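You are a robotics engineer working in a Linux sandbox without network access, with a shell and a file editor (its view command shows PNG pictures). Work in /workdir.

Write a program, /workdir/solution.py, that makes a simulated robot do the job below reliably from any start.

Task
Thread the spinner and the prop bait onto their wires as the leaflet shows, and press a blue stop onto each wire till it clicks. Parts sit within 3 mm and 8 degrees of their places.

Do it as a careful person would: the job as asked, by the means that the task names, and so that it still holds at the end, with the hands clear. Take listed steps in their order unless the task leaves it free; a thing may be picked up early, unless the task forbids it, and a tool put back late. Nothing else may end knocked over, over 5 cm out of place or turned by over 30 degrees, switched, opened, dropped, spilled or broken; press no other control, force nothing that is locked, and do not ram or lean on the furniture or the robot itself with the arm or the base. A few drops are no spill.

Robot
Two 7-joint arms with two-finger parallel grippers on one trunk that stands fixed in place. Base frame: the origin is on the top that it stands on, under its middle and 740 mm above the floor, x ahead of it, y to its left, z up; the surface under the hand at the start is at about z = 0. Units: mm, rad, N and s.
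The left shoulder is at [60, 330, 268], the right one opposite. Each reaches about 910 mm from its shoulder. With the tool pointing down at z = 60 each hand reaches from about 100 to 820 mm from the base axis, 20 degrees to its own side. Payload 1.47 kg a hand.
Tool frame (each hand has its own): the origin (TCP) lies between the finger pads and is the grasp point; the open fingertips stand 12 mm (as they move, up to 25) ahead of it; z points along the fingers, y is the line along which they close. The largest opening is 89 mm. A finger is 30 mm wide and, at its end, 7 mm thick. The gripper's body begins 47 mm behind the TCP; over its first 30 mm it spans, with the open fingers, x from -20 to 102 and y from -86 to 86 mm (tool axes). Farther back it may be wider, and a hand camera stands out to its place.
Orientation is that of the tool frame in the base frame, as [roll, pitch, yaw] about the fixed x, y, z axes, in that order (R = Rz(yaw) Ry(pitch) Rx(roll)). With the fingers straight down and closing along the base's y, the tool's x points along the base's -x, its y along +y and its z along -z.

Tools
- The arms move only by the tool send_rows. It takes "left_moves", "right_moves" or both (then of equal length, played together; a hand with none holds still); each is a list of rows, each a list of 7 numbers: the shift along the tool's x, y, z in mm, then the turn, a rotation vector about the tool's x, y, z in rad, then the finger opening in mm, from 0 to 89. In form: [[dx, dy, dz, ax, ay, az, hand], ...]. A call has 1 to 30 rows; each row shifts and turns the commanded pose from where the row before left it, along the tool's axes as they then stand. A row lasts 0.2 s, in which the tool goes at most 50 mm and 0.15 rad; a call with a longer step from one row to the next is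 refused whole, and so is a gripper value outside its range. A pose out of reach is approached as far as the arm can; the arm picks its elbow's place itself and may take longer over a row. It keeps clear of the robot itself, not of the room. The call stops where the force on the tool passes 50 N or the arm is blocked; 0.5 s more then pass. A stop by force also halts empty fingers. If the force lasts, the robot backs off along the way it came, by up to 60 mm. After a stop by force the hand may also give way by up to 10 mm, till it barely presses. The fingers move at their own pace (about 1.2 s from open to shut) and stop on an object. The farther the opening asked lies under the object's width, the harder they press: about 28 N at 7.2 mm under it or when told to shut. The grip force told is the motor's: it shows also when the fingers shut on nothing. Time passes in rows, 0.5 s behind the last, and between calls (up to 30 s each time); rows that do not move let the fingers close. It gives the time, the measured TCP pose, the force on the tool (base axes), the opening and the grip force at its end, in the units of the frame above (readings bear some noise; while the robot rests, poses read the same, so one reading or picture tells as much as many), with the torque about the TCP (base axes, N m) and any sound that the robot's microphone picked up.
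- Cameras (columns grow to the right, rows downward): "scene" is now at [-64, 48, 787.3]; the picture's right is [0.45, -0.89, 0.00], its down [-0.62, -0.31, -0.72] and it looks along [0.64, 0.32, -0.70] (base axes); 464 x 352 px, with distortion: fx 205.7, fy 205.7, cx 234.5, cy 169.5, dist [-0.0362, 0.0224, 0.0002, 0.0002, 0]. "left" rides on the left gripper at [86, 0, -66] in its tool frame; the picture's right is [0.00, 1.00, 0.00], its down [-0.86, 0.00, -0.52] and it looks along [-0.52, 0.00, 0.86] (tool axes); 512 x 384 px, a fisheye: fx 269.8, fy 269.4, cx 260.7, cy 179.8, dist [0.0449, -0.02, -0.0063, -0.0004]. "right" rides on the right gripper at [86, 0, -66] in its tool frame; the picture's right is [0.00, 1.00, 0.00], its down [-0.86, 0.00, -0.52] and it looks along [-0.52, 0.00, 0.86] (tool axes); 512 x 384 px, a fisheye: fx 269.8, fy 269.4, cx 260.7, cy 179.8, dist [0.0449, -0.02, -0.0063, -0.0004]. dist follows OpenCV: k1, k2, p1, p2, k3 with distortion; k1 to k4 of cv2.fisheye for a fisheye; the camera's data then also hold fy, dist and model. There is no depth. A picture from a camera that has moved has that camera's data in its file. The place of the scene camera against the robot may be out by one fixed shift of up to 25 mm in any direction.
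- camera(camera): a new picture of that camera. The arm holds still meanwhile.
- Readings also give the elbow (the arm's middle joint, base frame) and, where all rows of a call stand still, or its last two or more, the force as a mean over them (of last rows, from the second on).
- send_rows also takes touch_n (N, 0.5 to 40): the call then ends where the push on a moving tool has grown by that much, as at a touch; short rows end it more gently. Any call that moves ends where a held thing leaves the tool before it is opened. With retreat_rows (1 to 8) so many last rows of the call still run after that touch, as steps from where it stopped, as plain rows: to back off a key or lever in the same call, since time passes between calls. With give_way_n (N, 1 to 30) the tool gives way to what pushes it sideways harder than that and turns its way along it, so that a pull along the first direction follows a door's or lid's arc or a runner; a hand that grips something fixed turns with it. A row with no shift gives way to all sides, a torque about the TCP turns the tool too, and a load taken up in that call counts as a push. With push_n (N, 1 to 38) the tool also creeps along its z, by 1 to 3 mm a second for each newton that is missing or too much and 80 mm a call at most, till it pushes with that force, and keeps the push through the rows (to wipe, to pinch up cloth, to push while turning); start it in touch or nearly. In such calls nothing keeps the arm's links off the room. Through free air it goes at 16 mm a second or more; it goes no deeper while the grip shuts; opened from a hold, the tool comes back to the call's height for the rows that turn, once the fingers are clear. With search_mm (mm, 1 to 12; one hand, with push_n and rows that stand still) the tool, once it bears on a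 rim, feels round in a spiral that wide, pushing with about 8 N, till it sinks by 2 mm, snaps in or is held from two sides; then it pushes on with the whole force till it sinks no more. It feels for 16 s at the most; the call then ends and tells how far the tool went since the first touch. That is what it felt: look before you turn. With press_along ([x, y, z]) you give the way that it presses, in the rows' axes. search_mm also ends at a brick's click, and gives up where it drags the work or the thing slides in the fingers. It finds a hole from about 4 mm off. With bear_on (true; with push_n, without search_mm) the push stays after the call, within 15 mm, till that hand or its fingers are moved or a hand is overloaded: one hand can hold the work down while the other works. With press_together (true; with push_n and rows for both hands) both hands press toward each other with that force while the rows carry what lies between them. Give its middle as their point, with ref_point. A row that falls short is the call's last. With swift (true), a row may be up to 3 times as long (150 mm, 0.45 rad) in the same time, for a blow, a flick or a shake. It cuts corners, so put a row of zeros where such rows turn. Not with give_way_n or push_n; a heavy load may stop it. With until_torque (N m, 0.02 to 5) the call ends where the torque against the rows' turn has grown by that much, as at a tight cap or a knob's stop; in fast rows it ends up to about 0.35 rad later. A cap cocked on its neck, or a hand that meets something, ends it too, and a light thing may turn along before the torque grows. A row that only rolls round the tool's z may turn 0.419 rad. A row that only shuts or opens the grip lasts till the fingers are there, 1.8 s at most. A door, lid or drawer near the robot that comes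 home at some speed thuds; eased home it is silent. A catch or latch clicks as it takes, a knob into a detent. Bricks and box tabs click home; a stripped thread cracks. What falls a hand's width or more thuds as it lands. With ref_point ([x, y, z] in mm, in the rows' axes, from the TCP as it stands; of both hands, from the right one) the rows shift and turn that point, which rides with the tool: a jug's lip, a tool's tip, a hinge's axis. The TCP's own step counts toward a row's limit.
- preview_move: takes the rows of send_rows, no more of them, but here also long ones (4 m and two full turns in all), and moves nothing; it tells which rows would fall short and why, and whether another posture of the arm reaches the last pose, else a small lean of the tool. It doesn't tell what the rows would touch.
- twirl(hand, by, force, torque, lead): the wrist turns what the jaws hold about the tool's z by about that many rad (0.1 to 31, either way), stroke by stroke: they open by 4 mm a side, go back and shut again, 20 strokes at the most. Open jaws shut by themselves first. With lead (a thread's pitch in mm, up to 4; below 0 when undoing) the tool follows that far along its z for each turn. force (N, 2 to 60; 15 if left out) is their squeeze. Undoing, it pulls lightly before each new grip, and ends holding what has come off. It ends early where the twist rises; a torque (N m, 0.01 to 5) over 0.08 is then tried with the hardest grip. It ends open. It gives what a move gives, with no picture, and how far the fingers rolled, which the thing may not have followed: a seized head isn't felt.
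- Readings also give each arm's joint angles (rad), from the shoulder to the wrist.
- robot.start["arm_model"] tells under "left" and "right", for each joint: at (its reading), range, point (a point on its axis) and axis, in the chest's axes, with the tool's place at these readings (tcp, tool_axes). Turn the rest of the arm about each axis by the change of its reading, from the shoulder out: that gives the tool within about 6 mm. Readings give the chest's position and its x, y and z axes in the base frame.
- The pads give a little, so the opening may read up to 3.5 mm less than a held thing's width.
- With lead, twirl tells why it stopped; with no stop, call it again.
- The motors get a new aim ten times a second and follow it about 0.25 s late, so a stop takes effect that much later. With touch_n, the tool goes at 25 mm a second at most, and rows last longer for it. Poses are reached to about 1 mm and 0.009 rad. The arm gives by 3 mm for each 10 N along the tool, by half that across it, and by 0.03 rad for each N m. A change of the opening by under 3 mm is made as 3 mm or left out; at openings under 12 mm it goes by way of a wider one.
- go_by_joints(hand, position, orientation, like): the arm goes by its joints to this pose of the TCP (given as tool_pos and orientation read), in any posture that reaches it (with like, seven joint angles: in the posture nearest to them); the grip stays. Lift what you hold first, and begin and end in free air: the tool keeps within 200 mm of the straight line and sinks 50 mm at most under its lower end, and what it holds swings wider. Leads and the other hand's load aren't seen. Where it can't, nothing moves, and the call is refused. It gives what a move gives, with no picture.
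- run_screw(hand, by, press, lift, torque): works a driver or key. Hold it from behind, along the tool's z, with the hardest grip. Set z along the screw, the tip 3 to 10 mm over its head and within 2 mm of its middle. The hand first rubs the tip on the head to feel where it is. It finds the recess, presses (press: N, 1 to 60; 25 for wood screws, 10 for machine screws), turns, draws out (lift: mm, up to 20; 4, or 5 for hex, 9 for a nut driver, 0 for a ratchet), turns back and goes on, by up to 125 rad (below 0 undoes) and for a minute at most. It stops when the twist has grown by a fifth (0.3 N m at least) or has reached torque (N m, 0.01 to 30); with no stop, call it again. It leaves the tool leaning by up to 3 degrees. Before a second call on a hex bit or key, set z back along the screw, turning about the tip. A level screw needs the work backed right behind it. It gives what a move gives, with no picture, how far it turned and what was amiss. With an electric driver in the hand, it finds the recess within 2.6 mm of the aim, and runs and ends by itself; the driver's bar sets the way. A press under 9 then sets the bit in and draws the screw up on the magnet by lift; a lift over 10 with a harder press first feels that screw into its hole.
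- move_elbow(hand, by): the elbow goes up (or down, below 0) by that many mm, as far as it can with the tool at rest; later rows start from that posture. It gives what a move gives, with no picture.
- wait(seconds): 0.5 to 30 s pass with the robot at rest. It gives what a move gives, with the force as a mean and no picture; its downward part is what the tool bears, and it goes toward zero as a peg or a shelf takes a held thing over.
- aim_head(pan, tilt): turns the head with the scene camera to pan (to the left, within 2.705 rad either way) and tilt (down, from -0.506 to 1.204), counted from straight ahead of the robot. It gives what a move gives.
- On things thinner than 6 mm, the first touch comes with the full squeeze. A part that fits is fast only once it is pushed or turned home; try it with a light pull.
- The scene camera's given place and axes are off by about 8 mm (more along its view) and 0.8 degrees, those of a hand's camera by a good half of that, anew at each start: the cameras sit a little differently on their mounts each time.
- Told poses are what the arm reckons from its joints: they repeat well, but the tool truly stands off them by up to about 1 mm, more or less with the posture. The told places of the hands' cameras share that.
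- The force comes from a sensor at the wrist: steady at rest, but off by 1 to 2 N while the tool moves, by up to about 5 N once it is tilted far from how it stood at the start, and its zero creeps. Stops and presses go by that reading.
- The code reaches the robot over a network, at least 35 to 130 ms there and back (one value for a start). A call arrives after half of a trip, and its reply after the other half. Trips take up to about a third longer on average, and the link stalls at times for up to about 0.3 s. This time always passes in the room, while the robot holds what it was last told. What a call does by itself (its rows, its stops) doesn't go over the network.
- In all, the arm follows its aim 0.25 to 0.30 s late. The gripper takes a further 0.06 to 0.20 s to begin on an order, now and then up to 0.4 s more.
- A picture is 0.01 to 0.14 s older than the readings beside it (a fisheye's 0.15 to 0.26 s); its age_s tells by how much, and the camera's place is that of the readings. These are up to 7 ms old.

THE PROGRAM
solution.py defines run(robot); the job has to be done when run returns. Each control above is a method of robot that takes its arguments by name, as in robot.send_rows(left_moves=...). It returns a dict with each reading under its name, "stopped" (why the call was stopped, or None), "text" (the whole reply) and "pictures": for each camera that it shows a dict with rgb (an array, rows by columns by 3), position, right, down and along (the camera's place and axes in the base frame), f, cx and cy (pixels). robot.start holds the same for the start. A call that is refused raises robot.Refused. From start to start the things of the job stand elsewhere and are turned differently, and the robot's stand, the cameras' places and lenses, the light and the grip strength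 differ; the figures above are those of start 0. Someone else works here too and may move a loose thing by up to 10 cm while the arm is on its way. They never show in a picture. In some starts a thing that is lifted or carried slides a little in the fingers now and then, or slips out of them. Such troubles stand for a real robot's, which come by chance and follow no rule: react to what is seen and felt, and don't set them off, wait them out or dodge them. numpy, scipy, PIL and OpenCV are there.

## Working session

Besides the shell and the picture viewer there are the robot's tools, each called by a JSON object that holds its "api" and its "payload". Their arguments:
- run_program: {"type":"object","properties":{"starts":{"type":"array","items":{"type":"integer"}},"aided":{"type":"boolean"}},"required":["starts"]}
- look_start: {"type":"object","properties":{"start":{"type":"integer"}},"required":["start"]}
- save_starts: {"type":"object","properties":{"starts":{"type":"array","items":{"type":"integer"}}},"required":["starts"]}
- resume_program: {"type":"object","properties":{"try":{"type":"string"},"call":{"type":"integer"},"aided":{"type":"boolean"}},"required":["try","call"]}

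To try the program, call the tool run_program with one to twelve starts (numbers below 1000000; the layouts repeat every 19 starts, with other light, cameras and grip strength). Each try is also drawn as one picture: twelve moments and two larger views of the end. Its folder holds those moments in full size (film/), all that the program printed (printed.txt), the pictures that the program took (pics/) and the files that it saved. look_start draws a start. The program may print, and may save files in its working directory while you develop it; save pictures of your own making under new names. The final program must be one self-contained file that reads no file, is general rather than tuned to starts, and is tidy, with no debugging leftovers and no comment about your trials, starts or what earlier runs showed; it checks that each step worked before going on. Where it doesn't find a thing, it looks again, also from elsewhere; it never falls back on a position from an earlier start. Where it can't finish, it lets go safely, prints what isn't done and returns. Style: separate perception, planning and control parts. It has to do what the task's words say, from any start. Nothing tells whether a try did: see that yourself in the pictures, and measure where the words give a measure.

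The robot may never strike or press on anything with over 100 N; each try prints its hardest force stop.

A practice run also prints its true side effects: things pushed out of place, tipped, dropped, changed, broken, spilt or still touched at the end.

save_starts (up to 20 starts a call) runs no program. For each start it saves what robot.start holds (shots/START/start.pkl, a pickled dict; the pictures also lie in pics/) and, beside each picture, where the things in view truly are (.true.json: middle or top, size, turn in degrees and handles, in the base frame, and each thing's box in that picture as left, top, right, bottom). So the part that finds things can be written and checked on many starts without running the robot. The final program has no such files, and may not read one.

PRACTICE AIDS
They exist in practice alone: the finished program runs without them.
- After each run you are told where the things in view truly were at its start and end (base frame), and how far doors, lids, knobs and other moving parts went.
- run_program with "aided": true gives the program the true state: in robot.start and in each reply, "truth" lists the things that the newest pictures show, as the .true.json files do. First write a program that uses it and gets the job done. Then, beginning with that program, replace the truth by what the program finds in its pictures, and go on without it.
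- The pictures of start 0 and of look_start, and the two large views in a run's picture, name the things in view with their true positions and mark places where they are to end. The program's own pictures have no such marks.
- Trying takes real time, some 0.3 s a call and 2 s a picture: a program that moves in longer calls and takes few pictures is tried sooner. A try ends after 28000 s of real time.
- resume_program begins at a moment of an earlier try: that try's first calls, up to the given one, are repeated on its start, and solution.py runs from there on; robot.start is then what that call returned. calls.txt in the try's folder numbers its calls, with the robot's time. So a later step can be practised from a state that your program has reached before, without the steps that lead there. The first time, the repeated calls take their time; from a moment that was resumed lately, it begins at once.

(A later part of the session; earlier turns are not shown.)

```bash
cd /workdir; cat src/q_job.py | head -420
```

```text
# Camera places for the survey, as distance and bearing from the left shoulder, with the hand's azimuth and lean.
SURVEY = ((470, 27, 27, 0), (560, 22, 20, 31), (715, 22, 25, 31), (785, 11, 15, 31), (660, 3, 5, 31), (530, 0, 0, 31),
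          (540, -18, -15, 31), (450, -22, -25, 5), (440, 3, 0, 0))
SURVEY_HEIGHT = 340.0
SURVEY_SWAYS = (0.0, 0.2, -0.15)
# Where to feel for the wire, ahead and to the left of where it is seen; the camera looks again before each group.
THREADING_OFFSETS = (((0, 0),), ((0, 0), (2.5, 0), (-2.5, 0)), ((0, 2.5), (0, -2.5), (5, 0), (-5, 0)),
                     ((3, 3), (-3, 3), (-3, -3), (3, -3)))
YAW_TOLERANCES = np.radians((3.0, 3.5, 4.0, 4.5, 5.0, 5.5, 6.0))
HEAVIEST_PART = 2.5         # in N, with the force reading's error
CARRYING_STRIDE = 70.0      # short hops keep the hand slow, so that a part that slips is not flung


class Job:
    def __init__(self, robot):
        self.robot = robot
        self.arm = Arm(robot, "left")
        self.scene = None
        self.first_seen = []
        self.steps_left = list(STEPS)
        self.survey_posture = None
        self.setbacks = Setbacks()
        self.carried = None
        self.part_fell = False

    def planner(self, but=None):
        return Planner(self.arm.kinematics, self.scene, self.arm.joints, self.setbacks, but)

    # ---- getting about ----

    def park_other_arm(self):
        other = Arm(self.robot, "right")
        x, y, _ = other.kinematics.shoulder + [270, 130, 0]
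        high = raised(other.pose, 350.0)
        other.move(high, Pose(np.array([x, y, high.p[2]]), high.R))

    def rise(self):
        if self.arm.aim.p[2] < TRAVEL_HEIGHT - 2:
            self.arm.move(raised(self.arm.aim), step=30)

    def travel(self, pose, posture):
        """Goes up, and over to travelling height above the pose. True if it got there."""
        arm, goal = self.arm, raised(pose)
        self.rise()
        if np.abs(posture - arm.joints).max() < 0.15 and arm.move(goal, step=20):
            return True
        for _ in range(3):
            route = self.planner().route(posture, CARRYING_STRIDE if self.carried else math.inf)
            if route is None:
                DBG('no route', posture, arm.joints)
                break
            refused = next((q for q in route[:-1] if not arm.swing(arm.kinematics.pose(q), q)), None)
            if refused is None:
                if arm.swing(goal, posture):
                    return True
                break
            self.setbacks.postures.append(refused)
        self.setbacks.postures.append(posture)
        return False

    def view_from(self, *way):
        self.arm.move(*way, step=30, rest=2)
        return self.arm.look()

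    def views_of(self, place, directions, distance):
        """Views of a place along each of the (azimuth from the arm's, slant) directions that the arm can manage."""
        views = []
        self.arm.move(raised(self.arm.aim), opening=0)
        for azimuth, slant in directions:
            planner = self.planner()
            stroke = planner.viewing(place, planner.radial(place) + azimuth, slant, distance)
            if stroke and self.travel(stroke.poses[0], stroke.posture):
                views.append(self.view_from(stroke.poses[0]))
        return views

    def wide_views_of(self, place):
        return self.views_of(place * [1, 1, 0], [(1.0, 0.25), (-1.0, 0.25), (0.0, 0.35)], SURVEY_HEIGHT + 20)

    def study(self, part):
        """Close views of a part from above and from all round."""
        directions = [(0.0, 0.2)] + [(azimuth, 0.85) for azimuth in (1.5, 0.5, -0.5, -1.5, math.pi)]
        return self.views_of(part.middle, directions, 190.0)

    # ---- looking round ----

    def survey_views(self, sway=0.0):
        """Views straight down over all of the bench that the arm reaches; a sway moves them all."""
        arm, poses = self.arm, []
        for distance, bearing, azimuth, lean in SURVEY:
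            R = tool_axes(math.radians(azimuth) + 2 * sway, math.radians(lean))
            camera = arm.kinematics.shoulder * [1, 1, 0] + distance * heading(math.radians(bearing) + 0.4 * sway)
            poses.append(Pose(camera + SURVEY_HEIGHT * UP - R @ CAMERA_MOUNT.p, R))
        self.rise()
        if self.scene:
            self.travel(arm.kinematics.pose(self.survey_posture), self.survey_posture)
            planner = self.planner()
            poses = [pose if planner.space.hand_room(pose, 0) > 15 else raised(pose, 320.0) for pose in poses]
        arm.move(raised(poses[0]), opening=0)
        self.survey_posture = arm.joints
        return [self.view_from(pose) for pose in poses]

    def first_survey(self):
        """Finds out how the camera sits, and what is where."""
        arm, views, finger_views = self.arm, [], []
        for sway in SURVEY_SWAYS:
            views += self.survey_views(sway)
            if not finger_views:
                arm.eye.balance(views)
                finger_views = self.finger_views(views)
                seat_camera(arm.eye, finger_views)
                views = [view.afresh() for view in views]
            self.scene = find_scene(views, finger_views)
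            if self.scene:
                self.scene.loose = find_parts([kind for kind, _ in self.steps_left], views, self.scene)
                self.first_seen = list(self.scene.loose)
                self.scene.mark_out()
                DBG_SCENE(self)
                return
        raise Unfinished("the wire holder was not found")

    def finger_views(self, survey):
        """Views of the fingers at three openings, from where the survey showed them against the lightest ground."""
        def lightness(view):
            return np.percentile(view.grey[190:300, 130:390][view.clear[190:300, 130:390] > 0], 15)

        self.arm.move(max(survey, key=lightness).tool)
        views = []
        for opening in (25, 55, 89):
            self.arm.grip(opening)
            self.arm.move(rest=1)
            views.append(self.arm.look())
        return views

    def missing(self, kind):
        """How many more loose parts of a kind the job needs than are known."""
        return sum(other is kind for other, _ in self.steps_left) - sum(part.kind is kind for part in self.scene.loose)

    def look_for(self, kind, views):
        """Adds the missing parts of this kind to the scene, as far as the views show them. True if they show any."""
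        found = find_parts([kind] * self.missing(kind), views, self.scene, self.scene.loose) if views else []
        self.scene.loose += found
        DBG('look for', kind.name, [(part.middle, part.axis) for part in found])
        return bool(found)

    def search(self, kind, near=None):
        """Looks for a missing part round where it was, all over the bench, and then at what is faintly like it."""
        scene, views = self.scene, [] if near is None else self.wide_views_of(near)
        if self.look_for(kind, views):
            return True
        missing = self.missing(kind)
        for sway in SURVEY_SWAYS:
            survey = self.survey_views(sway)
            self.follow_holder(survey)
            scene.loose = find_parts([other for other, _ in self.steps_left], survey, scene)
            DBG_SCENE(self)
            if self.missing(kind) < missing:
                return True
            views += survey
        for suspect in find_parts([kind] * 4, views, scene, scene.loose, FAINT_BELIEF):
            DBG('suspect', suspect.middle, suspect.match)
            part = find_again(suspect, self.study(suspect), scene)
            if part:
                scene.loose.append(part)
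                return True
            scene.decoys.append(suspect)
        return False

    def follow_holder(self, views):
        """Brings the holder's place up to date. True if the views show it."""
        holder = find_holder_again(self.scene, views)
        DBG('holder', holder and (holder.pose.p - self.scene.holder.pose.p).round(1), holder and round(math.degrees(wrap(holder.yaw - self.scene.holder.yaw)), 1))
        if holder:
            self.scene.holder = holder
        return holder is not None

    def holder_stayed(self, views):
        """Finds the holder again, from elsewhere if these views fail. True if they show it about where it was."""
        before = self.scene.holder
        if self.follow_holder(views):
            distance, angle = before.pose.gap(self.scene.holder.pose)
            return distance < 5 and angle < 0.06
        if not self.follow_holder(self.wide_views_of(before.pose.p)) and not self.follow_holder(self.survey_views()):
            raise Unfinished("the wire holder was not found again")
        return False

    def approach_holder(self, stroke, opening=None):
        """Goes by the stroke's lookouts. Gives the holder's small shift since it was planned, or None to plan anew."""
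        arm, first, before = self.arm, stroke.lookouts[0], self.scene.holder
        low = self.carried and self.planner().low_approach(self.carried, stroke)
        distance, angle = arm.aim.gap(first)
        close = (distance < 160 and angle < 0.1 and arm.aim.p[2] > first.p[2] - 5
                 and self.planner().can_go(stroke.lookouts + stroke.poses))
        DBG('low way', low and [pose.p for pose in low]) if self.carried else 0
        if low:
            views = [self.view_from(*low[:2]), self.view_from(low[2])]
        elif close or self.travel(first, stroke.posture):
            if opening is not None:
                arm.grip(opening)
            views = [self.view_from(pose) for pose in stroke.lookouts]
        else:
            return None
        if self.carried:
            self.check_grip(views)
        if not self.holder_stayed(views):
            return None
        if low and not (self.planner().can_go(low[3:] + stroke.poses) and arm.move(low[3], step=30)):
            DBG('cannot go on', arm.joints)
            self.rise()
            return None
        return self.scene.holder.pose @ before.pose.inverse()

    # ---- picking ----

    def choose(self, kind):
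        """The loose part of a kind that is easiest to take; but first a stray one that the lures would hide."""
        def effort(part):
            distance = norm((part.middle - self.arm.kinematics.shoulder)[:2])
            stray = 0 if self.undisturbed(part) else -400 if self.scene.holder.covers(part.middle, 30) else 300
            return abs(distance - 560) + stray + 150 * self.setbacks.near(part)

        return min((part for part in self.scene.loose if part.kind is kind), key=effort, default=None)

    def undisturbed(self, part):
        """Whether the part stands where it stood at first. Any other is studied from all sides before it is taken."""
        return part.upright and part.match > 0.75 * part.kind.usual_match and not self.setbacks.near(part) and any(
            other.kind is part.kind and norm(other.middle - part.middle) < 8 for other in self.first_seen)

    def renew(self, part, views):
        """Puts what the views show of a part in its place in the scene. If it has gone, looks for it and gives None."""
        seen = find_again(part, views, self.scene)
        self.scene.loose = [other for other in self.scene.loose if other is not part] + ([seen] if seen else [])
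        if seen is None:
            self.scene.decoys.append(part)
            self.first_seen = [other for other in self.first_seen if norm(other.middle - part.middle) > 8]
            if not self.look_for(part.kind, views[-2:]):
                self.search(part.kind, part.middle)
        return seen

    def pass_over(self, part):
        """What the hand finds no way to take may be no part at all, so the search goes on for a while."""
        self.scene.loose.remove(part)
        self.scene.decoys.append(part)
        self.setbacks.dead_ends += 1
        if self.setbacks.dead_ends > 3:
            raise Unfinished("the hand finds no way to take the part")

    def reach_for(self, part, wire):
        """Brings the hand over the part. Gives the part as last seen and its grasp, or None to begin afresh."""
        arm, views, studied = self.arm, [], False
        for _ in range(6):
            planner, grasp = self.planner(part), None
            if studied or self.undisturbed(part):
                grasp = planner.grasp(part, wire) or (planner.shifting(part) if studied else None)
            if grasp and views and planner.hovers_over(grasp):
                if planner.can_go_on(grasp):
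                    return part, grasp
                DBG('cannot go on to grasp', arm.joints)
                self.setbacks.grasps.append(grasp.tool)
                continue
            DBG_GRASP(self, part, grasp)
            if grasp and self.travel(grasp.aside, grasp.posture):
                arm.grip(grasp.opening)
                views += [self.view_from(grasp.aside), self.view_from(grasp.hover)]
                DBG('posture drift', (arm.joints - planner.kinematics.solve(grasp.hover.p, grasp.hover.R, grasp.posture)[0][0]).round(2).tolist(), planner.space.arm_room(arm.joints[None]))
                if arm.pose.gap(grasp.hover)[0] > 4:
                    self.setbacks.grasps.append(grasp.tool)
            elif grasp:
                continue
            elif not studied:
                views, studied = views + self.study(part), True
            else:
                return self.pass_over(part)
            part = self.renew(part, views) if views else part
            if part is None:
                break
        return None

    def lift(self, hover, unloaded):
        """Lifts what the hand holds. If that is too heavy for a part, as when its board comes along, puts it back."""
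        arm, start = self.arm, self.arm.aim
        for pose in (start.toward(hover, 6 / start.gap(hover)[0]), hover):
            arm.move(pose, step=8, rest=2)
            DBG('load', (arm.force - unloaded).round(1))
            if unloaded[2] - arm.force[2] > HEAVIEST_PART:
                arm.move(start, step=4)
                return False
        return True

    def take(self, part, grasp):
        """Closes on the part and lifts it. True if the hand has got it."""
        arm, near = self.arm, grasp.hover.toward(grasp.tool, 0.3)
        arm.move(grasp.hover, step=10, opening=grasp.opening)
        placed, unloaded = arm.place(near), arm.force
        if placed and not arm.shift(grasp.tool.p - near.p, step=4.0, touch_n=4):
            DBG('touched', arm.pose.p - grasp.tool.p, arm.force)
            arm.shift(1.5 * UP)
        try:
            held = arm.pose.p[2] < grasp.tool.p[2] + 3.5 and arm.hold(*grasp.likely_openings)
            DBG('closed', arm.opening, arm.pose.p - grasp.tool.p)
            miss = (arm.pose.local(grasp.tool.apply(grasp.pad)) - grasp.pad) * [1, 0, 1]
            if held and self.lift(grasp.hover, unloaded):
                self.scene.loose.remove(part)
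                self.carried = grasp.slid(miss)
                self.check_grip([arm.look()])
                return True
            DBG('MISSED', arm.opening)
            if held:
                arm.grip(arm.opening + 4)       # a part that springs free is still caged by the fingers
            self.setbacks.grasps.append(grasp.tool)
        except Slipped:
            pass
        arm.grip(grasp.opening)
        arm.move(grasp.hover, step=10)
        return False

    def check_grip(self, views):
        """Updates the carried part's place in the fingers, and checks the way round of a stop that was taken lying."""
        grasp = self.carried
        self.carried = grasp = grasp.slid(find_slide(grasp.kind, grasp.held, grasp.pad, views))
        if grasp.kind is STOP and grasp.threads and not Part(STOP, grasp.tool @ grasp.held).upright:
            evidence = np.mean([bore_evidence(Part(STOP, view.tool @ grasp.held), [view]) for view in views])
            DBG('bore in hand', round(evidence, 2))
            if evidence < -0.28:
                self.carried = replace(grasp, held=Part(STOP, grasp.held).flipped, threads=False)

    def let_go(self):
        self.arm.grip(self.carried.opening)
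        self.carried = None

    def set_down(self):
        """Sets the carried part down in the open and adds it to the scene. False if the arm finds no way to."""
        arm, grasp = self.arm, self.carried
        planner = self.planner()
        stroke = planner.setting_down(grasp)
        low = stroke and planner.low_way(grasp, stroke.poses[:1], stroke.poses[1:])
        DBG('low way down', low and [pose.p for pose in low])
        if not (low and arm.move(*low[:2], step=30) or stroke and self.travel(stroke.poses[0], stroke.posture)):
            return False
        arm.move(stroke.poses[0], step=25)
        arm.move(stroke.poses[1].shifted(-2 * UP), step=2.0, touch_n=3)
        part = Part(grasp.kind, arm.pose @ grasp.held)
        DBG('set down', part.middle, part.axis)
        self.let_go()
        arm.move(stroke.poses[0].shifted(20 * UP), step=10)
        self.scene.loose.append(part)
        return True

    # ---- threading ----

    def line_up(self, wire):
        """Brings the carried part near its wire, and sees just where both are. Gives the plan, or None."""
        for _ in range(4):
            plan = self.carried.threads and self.planner().threading(self.carried, wire)[0]
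            if not plan:
                break
            DBG('thread plan', round(math.degrees(azimuth_of(facing(plan.stroke.lookouts[0])))), round(math.degrees(wrap(plan.yaw - self.scene.holder.yaw))), plan.lowest, plan.stroke.posture.round(1))
            shift = self.approach_holder(plan.stroke)
            if shift and self.carried.threads:
                return replace(plan, yaw=plan.yaw + azimuth_of(shift.R[:, 0]))
        return None

    @property
    def foot_height(self):
        return (self.arm.pose @ self.carried.held).p[2]

    def lower(self, to, step):
        """Lets the part's foot down to a height, giving way sideways. True if it got there."""
        for _ in range(4):
            before = self.foot_height
            if self.arm.shift((to - before) * UP, step=step, touch_n=6, give_way_n=1) or self.foot_height < to + 2.5:
                return True
            DBG('  stopped at', round(self.foot_height, 1), self.arm.force)
            if before - self.foot_height < 0.8:
                break
            step = 1.0
        return False

    def wriggle(self):
        """Small circles while bearing down lightly, to get past the step at the bottom of the bore's mouth."""
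        start = self.arm.aim
        circles = [start.shifted(1.5 * heading(i * math.pi / 3) - 0.2 * i * UP) for i in range(13)]
        self.arm.move(*circles, start.shifted(-2.6 * UP), touch_n=7)
        DBG('  wriggled to', round(self.foot_height, 1), self.arm.force)

    def feels_wire(self):
        """Whether a small step along the jaws' line meets the wire, as it does only within the bore."""
        arm = self.arm
        arm.move(rest=2)
        start, along = arm.aim, arm.aim.R[:, 1]
        for side in (1, -1):
            before = arm.force
            arm.move(start.shifted(2.4 * side * along), step=1.2, rest=2)
            push = (before - arm.force) @ along * side
            arm.move(start, rest=2)
            DBG('  feel', round(push, 1))
            if push > 1.3:
                return True
        return False

    def enter(self, plan, wire, offset):
        """One try at getting the wire into the bore. Leaves the part on the wire (True) or over it."""
        arm, grasp, holder = self.arm, self.carried, self.scene.holder
        over = self.planner().over_wires(grasp, wire, plan.yaw).shifted(offset)
        arm.move(over, step=20)
        if arm.place(holding(grasp.held, holder.on_wire(wire, wire.tip + 9), plan.yaw).shifted(offset)):
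            depth = wire.tip - STOP_DEPTH - 1 if grasp.kind is STOP else max(plan.lowest + 1, wire.tip - 14)
            passed = self.lower(depth, 1.0)
            if not passed and self.foot_height < wire.tip - 1.2:
                self.wriggle()
                passed = self.lower(depth, 1.0)
            DBG('enter', passed, ((arm.pose @ grasp.held).p - holder.on_wire(wire, wire.tip)).round(1), arm.force)
            inside = passed or self.foot_height < wire.tip - 4.5
            if inside and (grasp.kind is STOP or not passed):
                arm.shift(1.5 * UP)
            if inside and self.feels_wire():
                return True
        arm.shift((over.p[2] - arm.aim.p[2]) * UP, step=8)
        return False
```

```bash
cd /workdir; sed -n 420,630p src/q_job.py; cat src/p_arm.py
```

```text
        return False

    def thread(self, wire):
        """Threads the carried part and lets go of it. Gives the plan that it went by, or None if it still holds it."""
        arm, kind = self.arm, self.carried.kind
        arm.clicked = False
        for offsets in THREADING_OFFSETS:
            plan = self.line_up(wire)
            if plan is None:
                return None
            ahead = facing(arm.aim)
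            if any(self.enter(plan, wire, x * ahead + y * np.cross(UP, ahead)) for x, y in offsets):
                break
        else:
            return None
        seat = self.scene.seat(kind, wire)
        if kind is not STOP and self.lower(plan.lowest + 3, 4.0) and plan.lowest < seat + 1:
            arm.shift((seat - 3 - self.foot_height) * UP, step=1.0, touch_n=3, give_way_n=1)
        DBG('seated', round(self.foot_height - seat, 1), arm.force)
        clear = plan.stroke.poses[0].p[2] - arm.aim.p[2]
        self.let_go()
        arm.shift(clear * UP, step=15)
        return plan

    # ---- on the wire ----

    def views_of_stack(self, wire, height):
        return self.views_of(self.scene.holder.on_wire(wire, height), [(1.0, 0.55), (-1.0, 0.55)], 200.0)

    def sits(self, kind, wire, lookouts):
        """Whether the part is seen on its seat, from these poses or from elsewhere. If so, it joins the stack."""
        views = [self.view_from(pose) for pose in lookouts]
        for _ in range(2):
            views = views or self.views_of_stack(wire, self.scene.seat(kind, wire))
            self.follow_holder(views)
            part = find_on_wire(kind, wire, self.scene, views)
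            if part:
                self.scene.stack(wire, part)
                if kind is HEAD:
                    self.measure_turn(wire, -1)
                return True
            views = []
        return False

    def views_of_eye(self, head):
        toward_eye = wrap(head.yaw + math.pi / 2 - self.planner().radial(head.middle), math.pi)
        return (self.views_of(head.middle, [(toward_eye, 1.0)], 175.0)
                or self.views_of(head.middle, [(toward_eye + math.pi, 1.0)], 175.0))

    def measure_turn(self, wire, level, lookouts=()):
        """Notes how a threaded part is turned: wings show best from above, the head from in front of an eye."""
        def note(views):
            scene.set_yaw(wire, level, find_yaw(scene.threaded([wire])[level], views))
            DBG_YAW(self, wire, level)

        scene = self.scene
        part, views = scene.threaded([wire])[level], [self.view_from(pose) for pose in lookouts]
        if part.kind.winged and not views:
            views = self.views_of_stack(wire, part.middle[2])
        self.follow_holder(views)
        note(views)
        if part.kind is HEAD:
            note(self.views_of_eye(scene.threaded([wire])[level]))

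    def twist(self, opening, over, *arc):
        """Comes down at a threaded part, takes it along the arc as far as it follows freely, and goes back."""
        arm, above = self.arm, arc[0].shifted(min(16.0, over.p[2] - arc[0].p[2]) * UP)
        DBG('turning', round(math.degrees(azimuth_of(facing(over)))), round(math.degrees(azimuth_of(facing(arc[-1])))), round(math.degrees(lean_of(over))))
        if (arm.place(over, step=20) and arm.shift(above.p - over.p, step=5.0, touch_n=4)
                and arm.place(above) and arm.shift(arc[0].p - above.p, step=3.0, touch_n=3)):
            arm.grip(0)
            DBG('  holds', arm.opening, arm.force)
            bias = arm.aim.p - arc[0].p
            arm.move(*[pose.shifted(bias + 0.8 * UP) for pose in arc], step=2.0, touch_n=4)
            DBG('  turned', arm.pose.gap(arc[-1]), arm.force)
            arm.grip(opening)
        arm.move(raised(arm.aim, over.p[2]), step=12)
        reached = min(range(len(arc)), key=lambda i: arm.aim.gap(arc[i])[1])
        arm.move(*[raised(pose, over.p[2]) for pose in arc[reached::-1]])

    def turn_part(self, wire, level, by):
        """Turns a threaded part by about that much, and looks at it again."""
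        stack, part = self.scene.stacks[wire], self.scene.threaded([wire])[level]
        planner = self.planner(stack[level])
        opening, stroke = 0.0, planner.nudging(part, by)
        if not stroke:
            opening, stroke = part.kind.grip_width + TURNING_SLACK, planner.turning(part, by)
        DBG('nudge' if opening == 0 else 'twist', bool(stroke), round(math.degrees(by)))
        shift = stroke and self.approach_holder(stroke, opening)
        if shift:
            self.twist(opening, *[shift @ pose for pose in stroke.poses])
            self.measure_turn(wire, level, stroke.lookouts if stack[level] is stack[-1] else ())

    def straighten(self, wire, level):
        """Turns a threaded part until it points as the leaflet shows. What a push falls short is added to the next."""
        shortfall, sense = {-1: 0.0, 0: 0.0, 1: 0.0}, 0
        for tolerance in YAW_TOLERANCES:
            needed = -self.scene.askew(wire, level)
            DBG('askew', round(math.degrees(-needed), 1))
            if abs(needed) < tolerance:
                return
            if abs(needed) < 0.25:
                shortfall[sense] = float(np.clip(shortfall[sense] + 0.8 * sense * needed, -0.15, 0.2))
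            sense = 1 if needed > 0 else -1
            self.turn_part(wire, level, sense * max(0.03, abs(needed) + shortfall[sense]))

    def straighten_all(self):
        """Checks the turn of all that is threaded; from the bottom up, as a part takes along those that rest on it."""
        for wire in WIRES:
            for level in [level for level, part in enumerate(self.scene.stacks[wire]) if part.kind.yaw_period]:
                DBG('recheck', wire.name, level)
                self.measure_turn(wire, level)
                if abs(self.scene.askew(wire, level)) > YAW_TOLERANCES[-3]:
                    self.straighten(wire, level)

    def press_stop(self, wire):
        """Presses the stop with the shut fingertips, harder step by step. True if it clicks."""
        arm, stroke = self.arm, self.planner().pressing(wire)
        shift = stroke and self.approach_holder(stroke, 0)
        if not shift:
            return False
        over = shift @ stroke.poses[0]
        top = self.scene.holder.on_wire(wire, wire.tip - STOP_DEPTH + STOP.height + tip_reach(0))
        arm.move(over, step=20)
        arm.place(Pose(top + 9 * UP, over.R))
        arm.clicked, free = False, arm.force[2]
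        arm.shift(-14 * UP, step=1.0, touch_n=5)
        DBG('press touch', arm.pose.p - top, arm.force)
        for _ in range(12):
            if arm.clicked or arm.force[2] - free > 33 or arm.pose.p[2] < top[2] - 4:
                break
            arm.shift(-1.5 * UP, rest=2)
            DBG('press', arm.pose.p - top, arm.force)
        arm.move(over, step=6)
        return arm.clicked

    # ---- the steps ----

    def bring(self, kind, wire):
        """One try at getting a part of this kind onto the wire. True if it sits there."""
        part = self.choose(kind)
        if part is None:
            if not self.search(kind):
                raise Unfinished("the part was not found")
            return False
        reached = self.reach_for(part, wire)
        if not reached or not self.take(*reached):
            return False
        try:
            plan = self.thread(wire)
            if not plan:
                self.setbacks.grasps.append(self.carried.tool)
                if not self.set_down():
                    raise Unfinished("the part could neither be threaded nor set down")
                return False
        except Slipped:
            place, self.part_fell = self.arm.pose.p, True
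            self.let_go()
            self.rise()
            if norm((place - self.scene.holder.on_wire(wire, 0))[:2]) < 35 and self.sits(kind, wire, ()):
                return True
            self.search(kind, place)
            return False
        if not self.sits(kind, wire, plan.stroke.lookouts):
            self.part_fell = True
            if self.search(kind, self.scene.holder.on_wire(wire, 0)):
                return False
            # The wire was felt in its bore, and it lies nowhere else.
            self.scene.stack(wire, self.scene.seated(kind, wire, plan.yaw))
        return True

    def do_step(self, kind, wire):
        self.setbacks.postures.clear()
        self.part_fell = False
        if not any(self.bring(kind, wire) for _ in range(12)):
            raise Unfinished("the part could not be brought onto its wire")
        if kind.yaw_period:
            self.straighten(wire, -1)
        if kind is STOP and not (self.arm.clicked or any(self.press_stop(wire) for _ in range(4))):
            raise Unfinished("the stop did not click")
        if self.part_fell:
            self.straighten_all()

    def wind_up(self):
        """Leaves the hand empty and clear of everything."""
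        try:
            if self.carried and not self.set_down():
                self.let_go()
        except Slipped:
            self.let_go()
        self.rise()

    def run(self):
        try:
            self.park_other_arm()
            self.first_survey()
            while self.steps_left:
                DBG('=====', self.steps_left[0][0].name, self.steps_left[0][1].name, self.arm.reading["time"])
                self.do_step(*self.steps_left[0])
                self.steps_left.pop(0)
            print("Both lures are threaded, and both stops clicked.")
        except (Unfinished, Slipped, self.robot.Refused) as reason:
            left = ", ".join(f"{kind.name} on the {wire.name}" for kind, wire in self.steps_left)
            print(f"Not done: {left}. Stopped because {reason}.")
        self.wind_up()


def run(robot):
    Job(robot).run()


# ======================================================================================
# Control
# ======================================================================================

class Slipped(Exception):
    """The part has left the fingers."""


class Unfinished(Exception):
    """A step that cannot be done."""


def reading_pose(reading, hand):
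    return Pose(np.array(reading[hand + "_tool_pos"], float),
                Rotation.from_euler("xyz", reading[hand + "_orientation"]).as_matrix())


class Arm:
    """One arm with its gripper and camera. It keeps track of the commanded pose, on which all rows build."""

    def __init__(self, robot, hand):
        self.robot, self.hand, self.reading = robot, hand, robot.start
        chest = Pose(np.array(self.reading["chest position"]), np.array(self.reading["chest axes"]).T)
        self.kinematics = Kinematics(self.reading["arm_model"][hand], chest)
        self.eye = Eye()
        self.aim = self.pose
        self.asked_opening = min(89.0, self.opening)
        self.held_width = None
        self.clicked = False

    @property
    def pose(self):
        return reading_pose(self.reading, self.hand)

    @property
    def joints(self):
        return np.array(self.reading[self.hand + "_joint angles"])

    @property
    def force(self):
        return np.array(self.reading[self.hand + "_force"])

    @property
    def opening(self):
        return float(self.reading[self.hand + "_opening"])

    def _note(self, reading):
        self.reading = reading
        self.clicked |= any(word in str(reading.get("heard")) for word in ("click", "snap"))
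        DBG('heard', reading["heard"]) if reading.get("heard") else 0
        if self.held_width and (self.opening < min(self.held_width - 4.5, 7.0)
                                or "left the tool" in str(reading["stopped"])):
            DBG('SLIPPED', self.opening, self.pose.p, reading["stopped"])
            self.held_width, self.aim = None, self.pose
            raise Slipped("the part slipped out of the fingers")

    def move(self, *goals, step=45.0, opening=None, rest=0, **guard):
        """Goes through the goals along straight lines, then rests for so many rows. True if it got there."""
        if opening is not None:
            self.asked_opening = float(np.clip(opening, 0, 89))
        rows, last = [], self.aim
        for pose in in_steps((self.aim, *goals), step, 0.13):
            change, last = last.inverse() @ pose, pose
            rows.append([float(x) for x in (*change.p, *rotvec_of(change.R), self.asked_opening)])
        rows += [[0.0] * 6 + [self.asked_opening]] * rest
        for first in range(0, len(rows), 30):
            self._note(self.robot.send_rows(**{self.hand + "_moves": rows[first:first + 30]}, **guard))
            if self.reading["stopped"] or "out of reach" in self.reading["text"]:
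                DBG('STOPPED', self.reading["stopped"]) if not guard else 0
                self.aim = self.pose
                return False
        distance, angle = self.pose.gap(last)
        gave_way = "give_way_n" in guard or (distance > 6 and norm(self.force) < 3)
        self.aim = Pose(self.pose.p, last.R) if gave_way else last
        DBG('short', round(distance, 1), round(angle, 2)) if (distance > 3 or angle > 0.04) else 0
        return distance < (7 if "give_way_n" in guard else 5) and angle < 0.04

    def shift(self, by, **how):
        return self.move(self.aim.shifted(by), **how)

    def place(self, goal, step=10.0):
        """Moves, and then makes up for what the fingertips fall short."""
        self.move(goal, step=step, rest=2)
        for _ in range(2):
            pose = self.pose
            miss = goal.apply(PAD_POINT) - pose.apply(PAD_POINT)
            if (norm(miss) < 0.55 and goal.gap(pose)[1] < 0.012) or norm(miss) > 6:
                break
            self.move(goal @ pose.inverse() @ self.aim, rest=2)
        return self.pose.gap(goal)[0] < 2

    def grip(self, opening):
        self.held_width = None
        self.move(self.aim, opening=opening)

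    def hold(self, least, most):
        """Shuts the fingers. True if they stop on something of such a width; from then on its loss is noticed."""
        self.grip(0)
        if least < self.opening < most:
            self.held_width = self.opening
        return self.held_width is not None

    def swing(self, goal, posture):
        """Goes by the joints. True if it got there."""
        try:
            self._note(self.robot.go_by_joints(
                hand=self.hand, position=[float(x) for x in goal.p], like=[float(x) for x in posture],
                orientation=roll_pitch_yaw(goal.R)))
        except self.robot.Refused:
            DBG('refused', goal.p, posture, self.joints)
            return False
        distance, angle = self.pose.gap(goal)
        self.aim = self.pose if self.reading["stopped"] else goal
        DBG('swing off', distance, angle, posture, self.joints) if distance > 4 or np.abs(posture - self.joints).max() > 0.4 else 0
        return distance < 8 and angle < 0.06

    def look(self):
        """A view from where the arm rests."""
        picture = self.robot.camera(camera=self.hand)["pictures"][self.hand]
        view = View(picture, self.pose, self.opening, self.eye)
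        DBG_VIEW(view)
        return view
```

```bash
cd /workdir; cat src/d_things.py src/d_zfixtures.py src/g_plan.py
```

```text
def lathe(*profile, around=18):
    """Points on a body of revolution about z, from (height, radius) pairs."""
    a = np.linspace(0, 2 * math.pi, around, endpoint=False)
    return np.vstack([np.column_stack([r * np.cos(a), r * np.sin(a), np.full(around, z)]) for z, r in profile])


def leaf(root, tip, width, twist=0.0, taper=0.0, bulge=0.0):
    """Points on an oval blade from its root to its tip."""
    along = (np.array(tip, float) - root) / 2
    across = turn(unit(along) * twist) @ [0.0, width / 2, 0.0]
    normal = unit(np.cross(along, across))
    a = np.linspace(0, 2 * math.pi, 24, endpoint=False)[:, None]
    rim = np.cos(a) * along + np.sin(a) * (1 + taper * np.cos(a)) * across
    return np.vstack([rim, 0.6 * rim[::2] + bulge * normal]) + root + along


@dataclass(frozen=True, eq=False)
class Kind:
    """A kind of part. Its frame has z along the bore, upward as threaded, with the origin at the foot."""
    name: str
    colour: str
    pieces: tuple               # convex pieces in the part's colour
    height: float
    grip_heights: tuple         # where the pads may take it, the best place first
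    grip_width: float
    marks: tuple = ()           # convex pieces that are white, grey or black
    mouths: tuple = (1, -1)     # the ends at which the bore can be seen: top, foot
    either_way_up: bool = False
    yaw_period: float = 0.0     # 0 where the turn about the bore cannot be seen
    winged: bool = False        # the jaws must close across the part's x
    soft: bool = False          # taken from the side it squashes, so it is stood up before it is threaded
    usual_match: float = 0.86   # how well its outline can be expected to fit
    rest_tilts: tuple = (0, 0)  # about the part's y, when it rests on a flat top foot down, and foot up
    droop: float = 0.0          # about the part's y, when it sits on its wire

    def seated_at(self, foot, yaw):
        return Pose(foot, turn(UP * yaw) @ turn([0, self.droop, 0]))

    @cached_property
    def outline(self):
        return np.vstack(self.pieces + self.marks)

    @cached_property
    def middle(self):
        return (self.outline.min(0) + self.outline.max(0)) / 2

    @cached_property
    def radius(self):
        return float(np.linalg.norm(self.outline - self.middle, axis=1).max())

    @cached_property
    def colour_centre(self):
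        """The middle of what shows in the part's colour."""
        sizes = [ConvexHull(piece, qhull_options="QJ").area for piece in self.pieces]
        return np.average([piece.mean(0) for piece in self.pieces], axis=0, weights=sizes)

    @cached_property
    def rims(self):
        """Points on the rims of a winged part's hub and wings, and the rims' directions there."""
        loops = [lathe((z, HUB_RADIUS), around=10) for z in (0, self.height)] + [wing[:24] for wing in self.pieces[1:]]
        points = np.vstack(loops)
        directions = np.vstack([unit(np.roll(loop, -1, 0) - np.roll(loop, 1, 0)) for loop in loops])
        shown = (np.arange(len(points)) < 20) | (np.hypot(points[:, 0], points[:, 1]) > HUB_RADIUS + 2)
        return points[shown], directions[shown]

    @cached_property
    def wing_points(self):
        """A point well out on each wing."""
        return [0.22 * wing[12] + 0.78 * wing[0] for wing in self.pieces[1:]]

    @cached_property
    def skin(self):
        """Points about 2 mm apart all over the part."""
        points = [self.outline]
        for piece in self.pieces + self.marks:
            corners = piece[ConvexHull(piece, qhull_options="QJ").simplices]
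            shares = np.random.default_rng(0).dirichlet(np.ones(3), 40)
            points.append((shares @ corners).reshape(-1, 3))
        points = np.vstack(points)
        return points[np.unique(np.round(points / 1.8), axis=0, return_index=True)[1]]


def bead(name, colour, radius):
    shape = lathe(*[(7 + z, radius * math.sqrt(1 - (z / 9.4) ** 2)) for z in (-7, -5, -2.6, 0, 2.6, 5, 7)])
    return Kind(name, colour, (shape,), 14, (7,), 14.2, either_way_up=True)


MOUTH_RADIUS = 2.4
HUB_RADIUS = 5.5
HUB = lathe((0, HUB_RADIUS), (12, HUB_RADIUS))
RED_BEAD = bead("red bead", "red", 7.1)
WHITE_BEAD = bead("white bead", "plain", 7.5)
STOP = Kind("stop", "blue", (lathe((0, 5.9), (11.5, 5.9), (13.2, 5.3), (14, 4.2)),), 14, (7, 9.5), 12.1, mouths=(-1,))
BULLET = Kind("bullet weight", "brass", (lathe((0, 6.8), (2, 7.2), (14, 7.2), (21, 6.4), (27, 4.9)),),
              27, (12, 17), 14)
HEAD = Kind("head", "yellow", (lathe((0, 11.2), (2, 12.4), (12, 12.5), (17, 11.2), (21.5, 8.8), (25, 5.5)),),
            25, (10, 13), 25.2, yaw_period=math.pi,
            marks=tuple(lathe((12, 4), (13.4, 3.6), around=10)[:, [0, 2, 1]] * [1, s, 1] + 10.5 * UP for s in (1, -1)))
BODY = Kind("striped body", "green",
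            (lathe((0, 5.5), (8, 8.3), (19, 11.2), (30, 12.5), (42, 12.5), (47, 11.6), (48, 10.3)),),
            48, (32, 38), 24.2)
SKIRT = Kind("skirt", "orange", (lathe((0, 4), (3, 12.8), (13, 12.0), (23, 10.0), (31, 7.4)),), 42, (41, 36), 13.8,
             marks=(lathe((31, 6.6), (42, 6.6)),), mouths=(), soft=True, usual_match=0.7)
BLADE = Kind("spinner blade", "brass", (HUB, leaf((5.5, 0, 10), (34, 0, -17.5), 24, taper=0.18, bulge=1.5)),
             12, (6,), 10.5, yaw_period=2 * math.pi, winged=True, rest_tilts=(-0.40, -0.77), droop=0.1)
PROPELLER = Kind("propeller", "plain", (HUB,) + tuple(leaf((5 * s, 0, 6), (27.3 * s, 0, 6), 13.5, 0.55 * s * s, 0.1)
                                                    for s in (1, -1)),
                 12, (7,), 10.5, either_way_up=True, yaw_period=math.pi, winged=True)


@dataclass(frozen=True, eq=False)
class Part:
    """A part as it was seen: its pose, how much of its outline the pictures bear out, and the fit's cost."""
    kind: Kind
    pose: Pose
    match: float = 1.0
    cost: float = 0.0
    bore_known: bool = True

    @property
    def middle(self):
        return self.pose.apply(self.kind.middle)

    @property
    def axis(self):
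        return self.pose.R[:, 2]

    @cached_property
    def skin(self):
        return self.pose.apply(self.kind.skin)

    @property
    def upright(self):
        return (abs(self.axis[2]) if self.kind.either_way_up else self.axis[2]) > 0.6

    @property
    def yaw(self):
        return azimuth_of(self.pose.R[:, 0])

    @property
    def flipped(self):
        return self.pose @ Pose(self.kind.height * UP, turn([math.pi, 0, 0]))

    @property
    def both_ways(self):
        """The poses in which the part may count as the right way up."""
        return (self.pose, self.flipped) if self.kind.either_way_up else (self.pose,)


def grid_points(xs, ys, zs):
    return np.stack(np.meshgrid(xs, ys, zs), -1).reshape(-1, 3).astype(float)


def slab_points(half_length, half_width, top, cell=2.5):
    return grid_points(np.linspace(-half_length, half_length, int(2 * half_length / cell) + 1),
                       np.linspace(-half_width, half_width, int(2 * half_width / cell) + 1), [top])


@dataclass(frozen=True)
class Wire:
    name: str
    offset: float       # along the holder
    tip: float


SPINNER, PROP_BAIT = WIRES = Wire("spinner", -50, 162), Wire("prop bait", 50, 176)
STEPS = ((PROPELLER, PROP_BAIT), (SKIRT, SPINNER), (WHITE_BEAD, PROP_BAIT), (BULLET, SPINNER), (BODY, PROP_BAIT),
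         (RED_BEAD, SPINNER), (RED_BEAD, PROP_BAIT), (BLADE, SPINNER), (HEAD, PROP_BAIT), (WHITE_BEAD, SPINNER),
         (PROPELLER, PROP_BAIT), (STOP, SPINNER), (STOP, PROP_BAIT))
STOP_DEPTH = 7.0        # how far a stop reaches down over its wire's tip


@dataclass(frozen=True)
class Holder:
    """The wires' plate. Its x runs from the spinner's wire to the prop bait's; the labels lie toward -y."""
    pose: Pose
    HALF = (90.0, 40.0)
    TOP = 14.0
    SEAT = 40.0

    @property
    def yaw(self):
        return azimuth_of(self.pose.R[:, 0])

    def on_wire(self, wire, z):
        return self.pose.apply([wire.offset, 0.0, 0.0]) + np.multiply.outer(z, UP)

    def covers(self, places, margin=0.0):
        return (np.abs(self.pose.local(places)[..., :2]) < np.add(self.HALF, margin)).all(-1)

    def plate(self, margin, z=TOP):
        """The corners of the plate's outline at this height."""
        corners = np.array([(1, 1), (-1, 1), (-1, -1), (1, -1)]) * np.add(self.HALF, margin)
        return self.pose.apply(np.column_stack([corners, np.full(4, z)]))

    @property
    def fittings(self):
        """Convex shapes round the clamps, the wires and the labels."""
        shapes = (grid_points((-13, 13), (-11, 11), (self.TOP, 31)), lathe((30, 6.5), (self.SEAT + 1, 6.5)),
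                  grid_points((-22, 22), (-33, -24), [self.TOP]))
        return [self.pose.apply(shape + [wire.offset, 0, 0]) for wire in WIRES for shape in shapes]

    def wire_points(self, wire):
        return self.on_wire(wire, np.arange(self.SEAT - 10, wire.tip + 1, 2.0))

    @property
    def points(self):
        clamps = [slab_points(13, 10, z) + [wire.offset, 0, 0] for wire in WIRES for z in (22, 30)]
        return self.pose.apply(np.vstack([slab_points(*self.HALF, self.TOP)] + clamps))


@dataclass(frozen=True)
class Board:
    """A parts board, x along its length. Each pin is listed as x, y and the greatest height of its boss."""
    pose: Pose
    pins: tuple
    HALF = (125.0, 62.5)
    TOP = 12.0
    PIN_LENGTH = 8.0
    PATTERNS = (((-95, 30, 5), (-95, -30, 5), (-33, 12, 22), (30.5, 30, 5), (30.5, -30, 5), (94, 30, 5), (94, -30, 5)),
                ((-95, 30, 5), (-95, -30, 5), (93, 30, 5), (93, -30, 5), (-29, 0, 8), (32, 0, 8)))

    def covers(self, places, margin=0.0):
        return (np.abs(self.pose.local(places)[..., :2]) < np.add(self.HALF, margin)).all(-1)

    def pin_places(self, z):
        return self.pose.apply(np.array([(x, y, z) for x, y, _ in self.pins], float))

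    def bosses_under(self, place):
        """The heights of the bosses within a part's reach of this place."""
        near = np.linalg.norm(self.pin_places(0)[:, :2] - place[:2], axis=1) < 6
        return [boss for (_, _, boss), is_near in zip(self.pins, near) if is_near]

    @property
    def points(self):
        pins = [lathe(*[(self.TOP + z, 4.0 if z <= boss else 0.8) for z in np.arange(1, boss + self.PIN_LENGTH + 1, 2)],
                      around=8) + [x, y, 0] for x, y, boss in self.pins]
        return self.pose.apply(np.vstack([slab_points(*self.HALF, self.TOP)] + pins))


@dataclass(frozen=True)
class OtherBoard:
    """A board of another job, full of brass spacers that could pass for parts of this one."""
    pose: Pose
    HALF = (114.0, 51.0)

    def covers(self, places):
        return (np.abs(self.pose.local(places)[..., :2]) < self.HALF).all(-1)

    @property
    def points(self):
        x, y = self.HALF
        return self.pose.apply(np.vstack([slab_points(x, y, Board.TOP)] + [
            slab_points(x - 12, y - 14, z, 5.0) for z in (28, 45, 62)]))


@dataclass(frozen=True)
class Leaflet:
    """The standing leaflet. The origin is the middle of its front edge, and y leads in under it."""
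    pose: Pose
    HALF_WIDTH = 210.0
    DEPTH = 195.0
    RIDGE = (141.0, 265.0)

    @property
    def faces(self):
        w, (depth, height) = self.HALF_WIDTH + 4, self.RIDGE
        slopes = [[(-w, y, 0), (w, y, 0), (w, depth, height), (-w, depth, height)] for y in (-3, self.DEPTH)]
        return [self.pose.apply(np.array(corners, float)) for corners in slopes + [
            [(-w, -3, 0), (w, -3, 0), (w, self.DEPTH, 0), (-w, self.DEPTH, 0)]]]

    @property
    def points(self):
        x, share, _ = grid_points(np.arange(-self.HALF_WIDTH, self.HALF_WIDTH + 1, 4), np.linspace(0, 1, 76), [0]).T
        return self.pose.apply(np.column_stack([x, share * self.RIDGE[0], share * self.RIDGE[1]]))


@dataclass
class Scene:
    """All that is known to be on the bench."""
    holder: Holder
    boards: list
    other_board: OtherBoard
    leaflet: Leaflet
    clutter: np.ndarray                             # points on things that have no part in the job
    footprints: np.ndarray = None
    loose: list = field(default_factory=list)       # parts that wait to be threaded
    decoys: list = field(default_factory=list)      # what passed for parts from afar, but not from close by
    stacks: dict = field(default_factory=lambda: {wire: [] for wire in WIRES})      # parts in the holder's frame

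    def ground(self, places):
        return np.max([top.TOP * top.covers(places) for top in self.boards + [self.holder]], 0)

    def wall_room(self, places):
        """How far places lie in front of the leaflet's back, behind which the bench ends at a wall."""
        return Leaflet.DEPTH - self.leaflet.pose.local(places)[:, 1] if self.leaflet else np.full(len(places), np.inf)

    def may_hold_parts(self, place):
        """Not so on the other job's board or beyond it."""
        if self.other_board is None:
            return True
        other = self.other_board.pose.p
        return not self.other_board.covers(place) and (place - other) @ unit(other - self.holder.pose.p) < 60

    def stack_top(self, wire):
        return Holder.SEAT + sum(part.kind.height for part in self.stacks[wire])

    def seat(self, kind, wire):
        """The height at which the foot of the wire's next part comes to rest."""
        return wire.tip - STOP_DEPTH if kind is STOP else self.stack_top(wire)

    def caught_on(self, part):
        """The wire on which a part hangs, short of its seat; or None."""
        return next((wire for wire in WIRES if part.pose.p[2] > self.stack_top(wire) + 5
                     and cKDTree(part.skin).query(self.holder.wire_points(wire))[0].min() < 3), None)

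    def seated(self, kind, wire, yaw):
        return Part(kind, kind.seated_at(self.holder.on_wire(wire, self.seat(kind, wire)), yaw))

    def stack(self, wire, part):
        self.stacks[wire].append(replace(part, pose=self.holder.pose.inverse() @ part.pose))

    def set_yaw(self, wire, level, yaw):
        part = self.stacks[wire][level]
        self.stacks[wire][level] = Part(part.kind, part.kind.seated_at(part.pose.p, yaw - self.holder.yaw))

    def askew(self, wire, level):
        """By how much a threaded part is turned from the way that the leaflet shows."""
        part = self.stacks[wire][level]
        return wrap(part.yaw, part.kind.yaw_period)

    def mark_out(self):
        """Notes where the job's things stand, for there the bench is sure to be."""
        self.footprints = np.vstack([thing.points for thing in self.boards + [self.holder]]
                                    + [part.skin for part in self.loose])

    def well_on_bench(self, places):
        middle = (self.footprints.min(0) + self.footprints.max(0)) / 2
        return Delaunay((middle + 0.85 * (self.footprints - middle))[:, :2]).find_simplex(places[:, :2]) >= 0

    def threaded(self, wires=WIRES):
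        return [replace(part, pose=self.holder.pose @ part.pose) for wire in wires for part in self.stacks[wire]]

    def obstacles(self, but=None):
        """Points on everything but one part."""
        things = [self.holder, self.leaflet, self.other_board] + self.boards
        points = [thing.points for thing in things if thing] + [self.clutter]
        points += [self.holder.wire_points(wire) for wire in WIRES]
        points += [part.skin for part in self.loose if part is not but]
        points += [self.holder.pose.apply(part.skin) for wire in WIRES for part in self.stacks[wire] if part is not but]
        return np.vstack(points)


def flat_pose(place, yaw):
    return Pose(np.array([place[0], place[1], 0.0]), turn(UP * yaw))


def rim_boxes(half_length, half_width, inner, outer):
    """Four boxes that frame a rectangle, from so far outside its edge to so far."""
    a, b = half_length, half_width
    return [(-a, a, b + inner, b + outer), (-a, a, -b - outer, -b - inner),
            (a + inner, a + outer, -b, b), (-a - outer, -a - inner, -b, b)]


class Plan:
    """The bench seen from straight above, put together from views, on a square grid."""

    def __init__(self, views, centre, half_size, cell):
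        self.views, self.cell = views, cell
        ticks = np.arange(-half_size, half_size + cell / 2, cell)
        self.places = np.stack(np.meshgrid(ticks + centre[0], ticks + centre[1]), -1)

    def layer(self, image_of, z):
        """The mean, over the views that show it, of some map of theirs at the level z."""
        points = np.dstack([self.places, np.full(self.places.shape[:2], z)])
        total, weight = 0.0, 1e-3
        for view in self.views:
            pixels = view.project(points)
            steepness = unit(view.camera.p - points)[..., 2]
            share = (sample(view.clear, pixels) > 0.9) * ramp(steepness, 0.45, 0.9)
            total, weight = total + share * sample(image_of(view).astype(np.float32), pixels), weight + share
        return (total / weight).astype(np.float32)

    def _stencil(self, terms, yaw):
        reach = max(math.hypot(max(abs(box[0]), abs(box[1])), max(abs(box[2]), abs(box[3])))
                    for _, boxes in terms for box in boxes)
        ticks = np.arange(-math.ceil(reach / self.cell), math.ceil(reach / self.cell) + 1) * self.cell
        x, y = np.moveaxis(np.stack(np.meshgrid(ticks, ticks), -1) @ turn(UP * yaw)[:2, :2], -1, 0)
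        stencil = np.zeros(x.shape, np.float32)
        for weight, boxes in terms:
            inside = np.any([(x >= a) & (x < b) & (y >= c) & (y < d) for a, b, c, d in boxes], 0)
            stencil += weight * inside / inside.sum()
        return stencil

    def placements(self, pattern, yaws, count=1, apart=0.0):
        """The best places of a pattern as (score, pose). It lists layers, each with weighted sets of boxes."""
        best, best_yaw = np.full(self.places.shape[:2], -np.inf), np.zeros(self.places.shape[:2])
        for yaw in yaws:
            score = sum(cv2.filter2D(layer, -1, self._stencil(terms, yaw), borderType=cv2.BORDER_CONSTANT)
                        for layer, terms in pattern)
            best_yaw[score > best] = yaw
            best = np.maximum(best, score)
        found = []
        for _ in range(count):
            cell = np.unravel_index(np.argmax(best), best.shape)
            pose = flat_pose(self.places[cell], best_yaw[cell])
            found.append((float(best[cell]), pose))
            local = np.abs((self.places - pose.p[:2]) @ pose.R[:2, :2])
            best[(local < apart).all(-1)] = -np.inf
        return found
```

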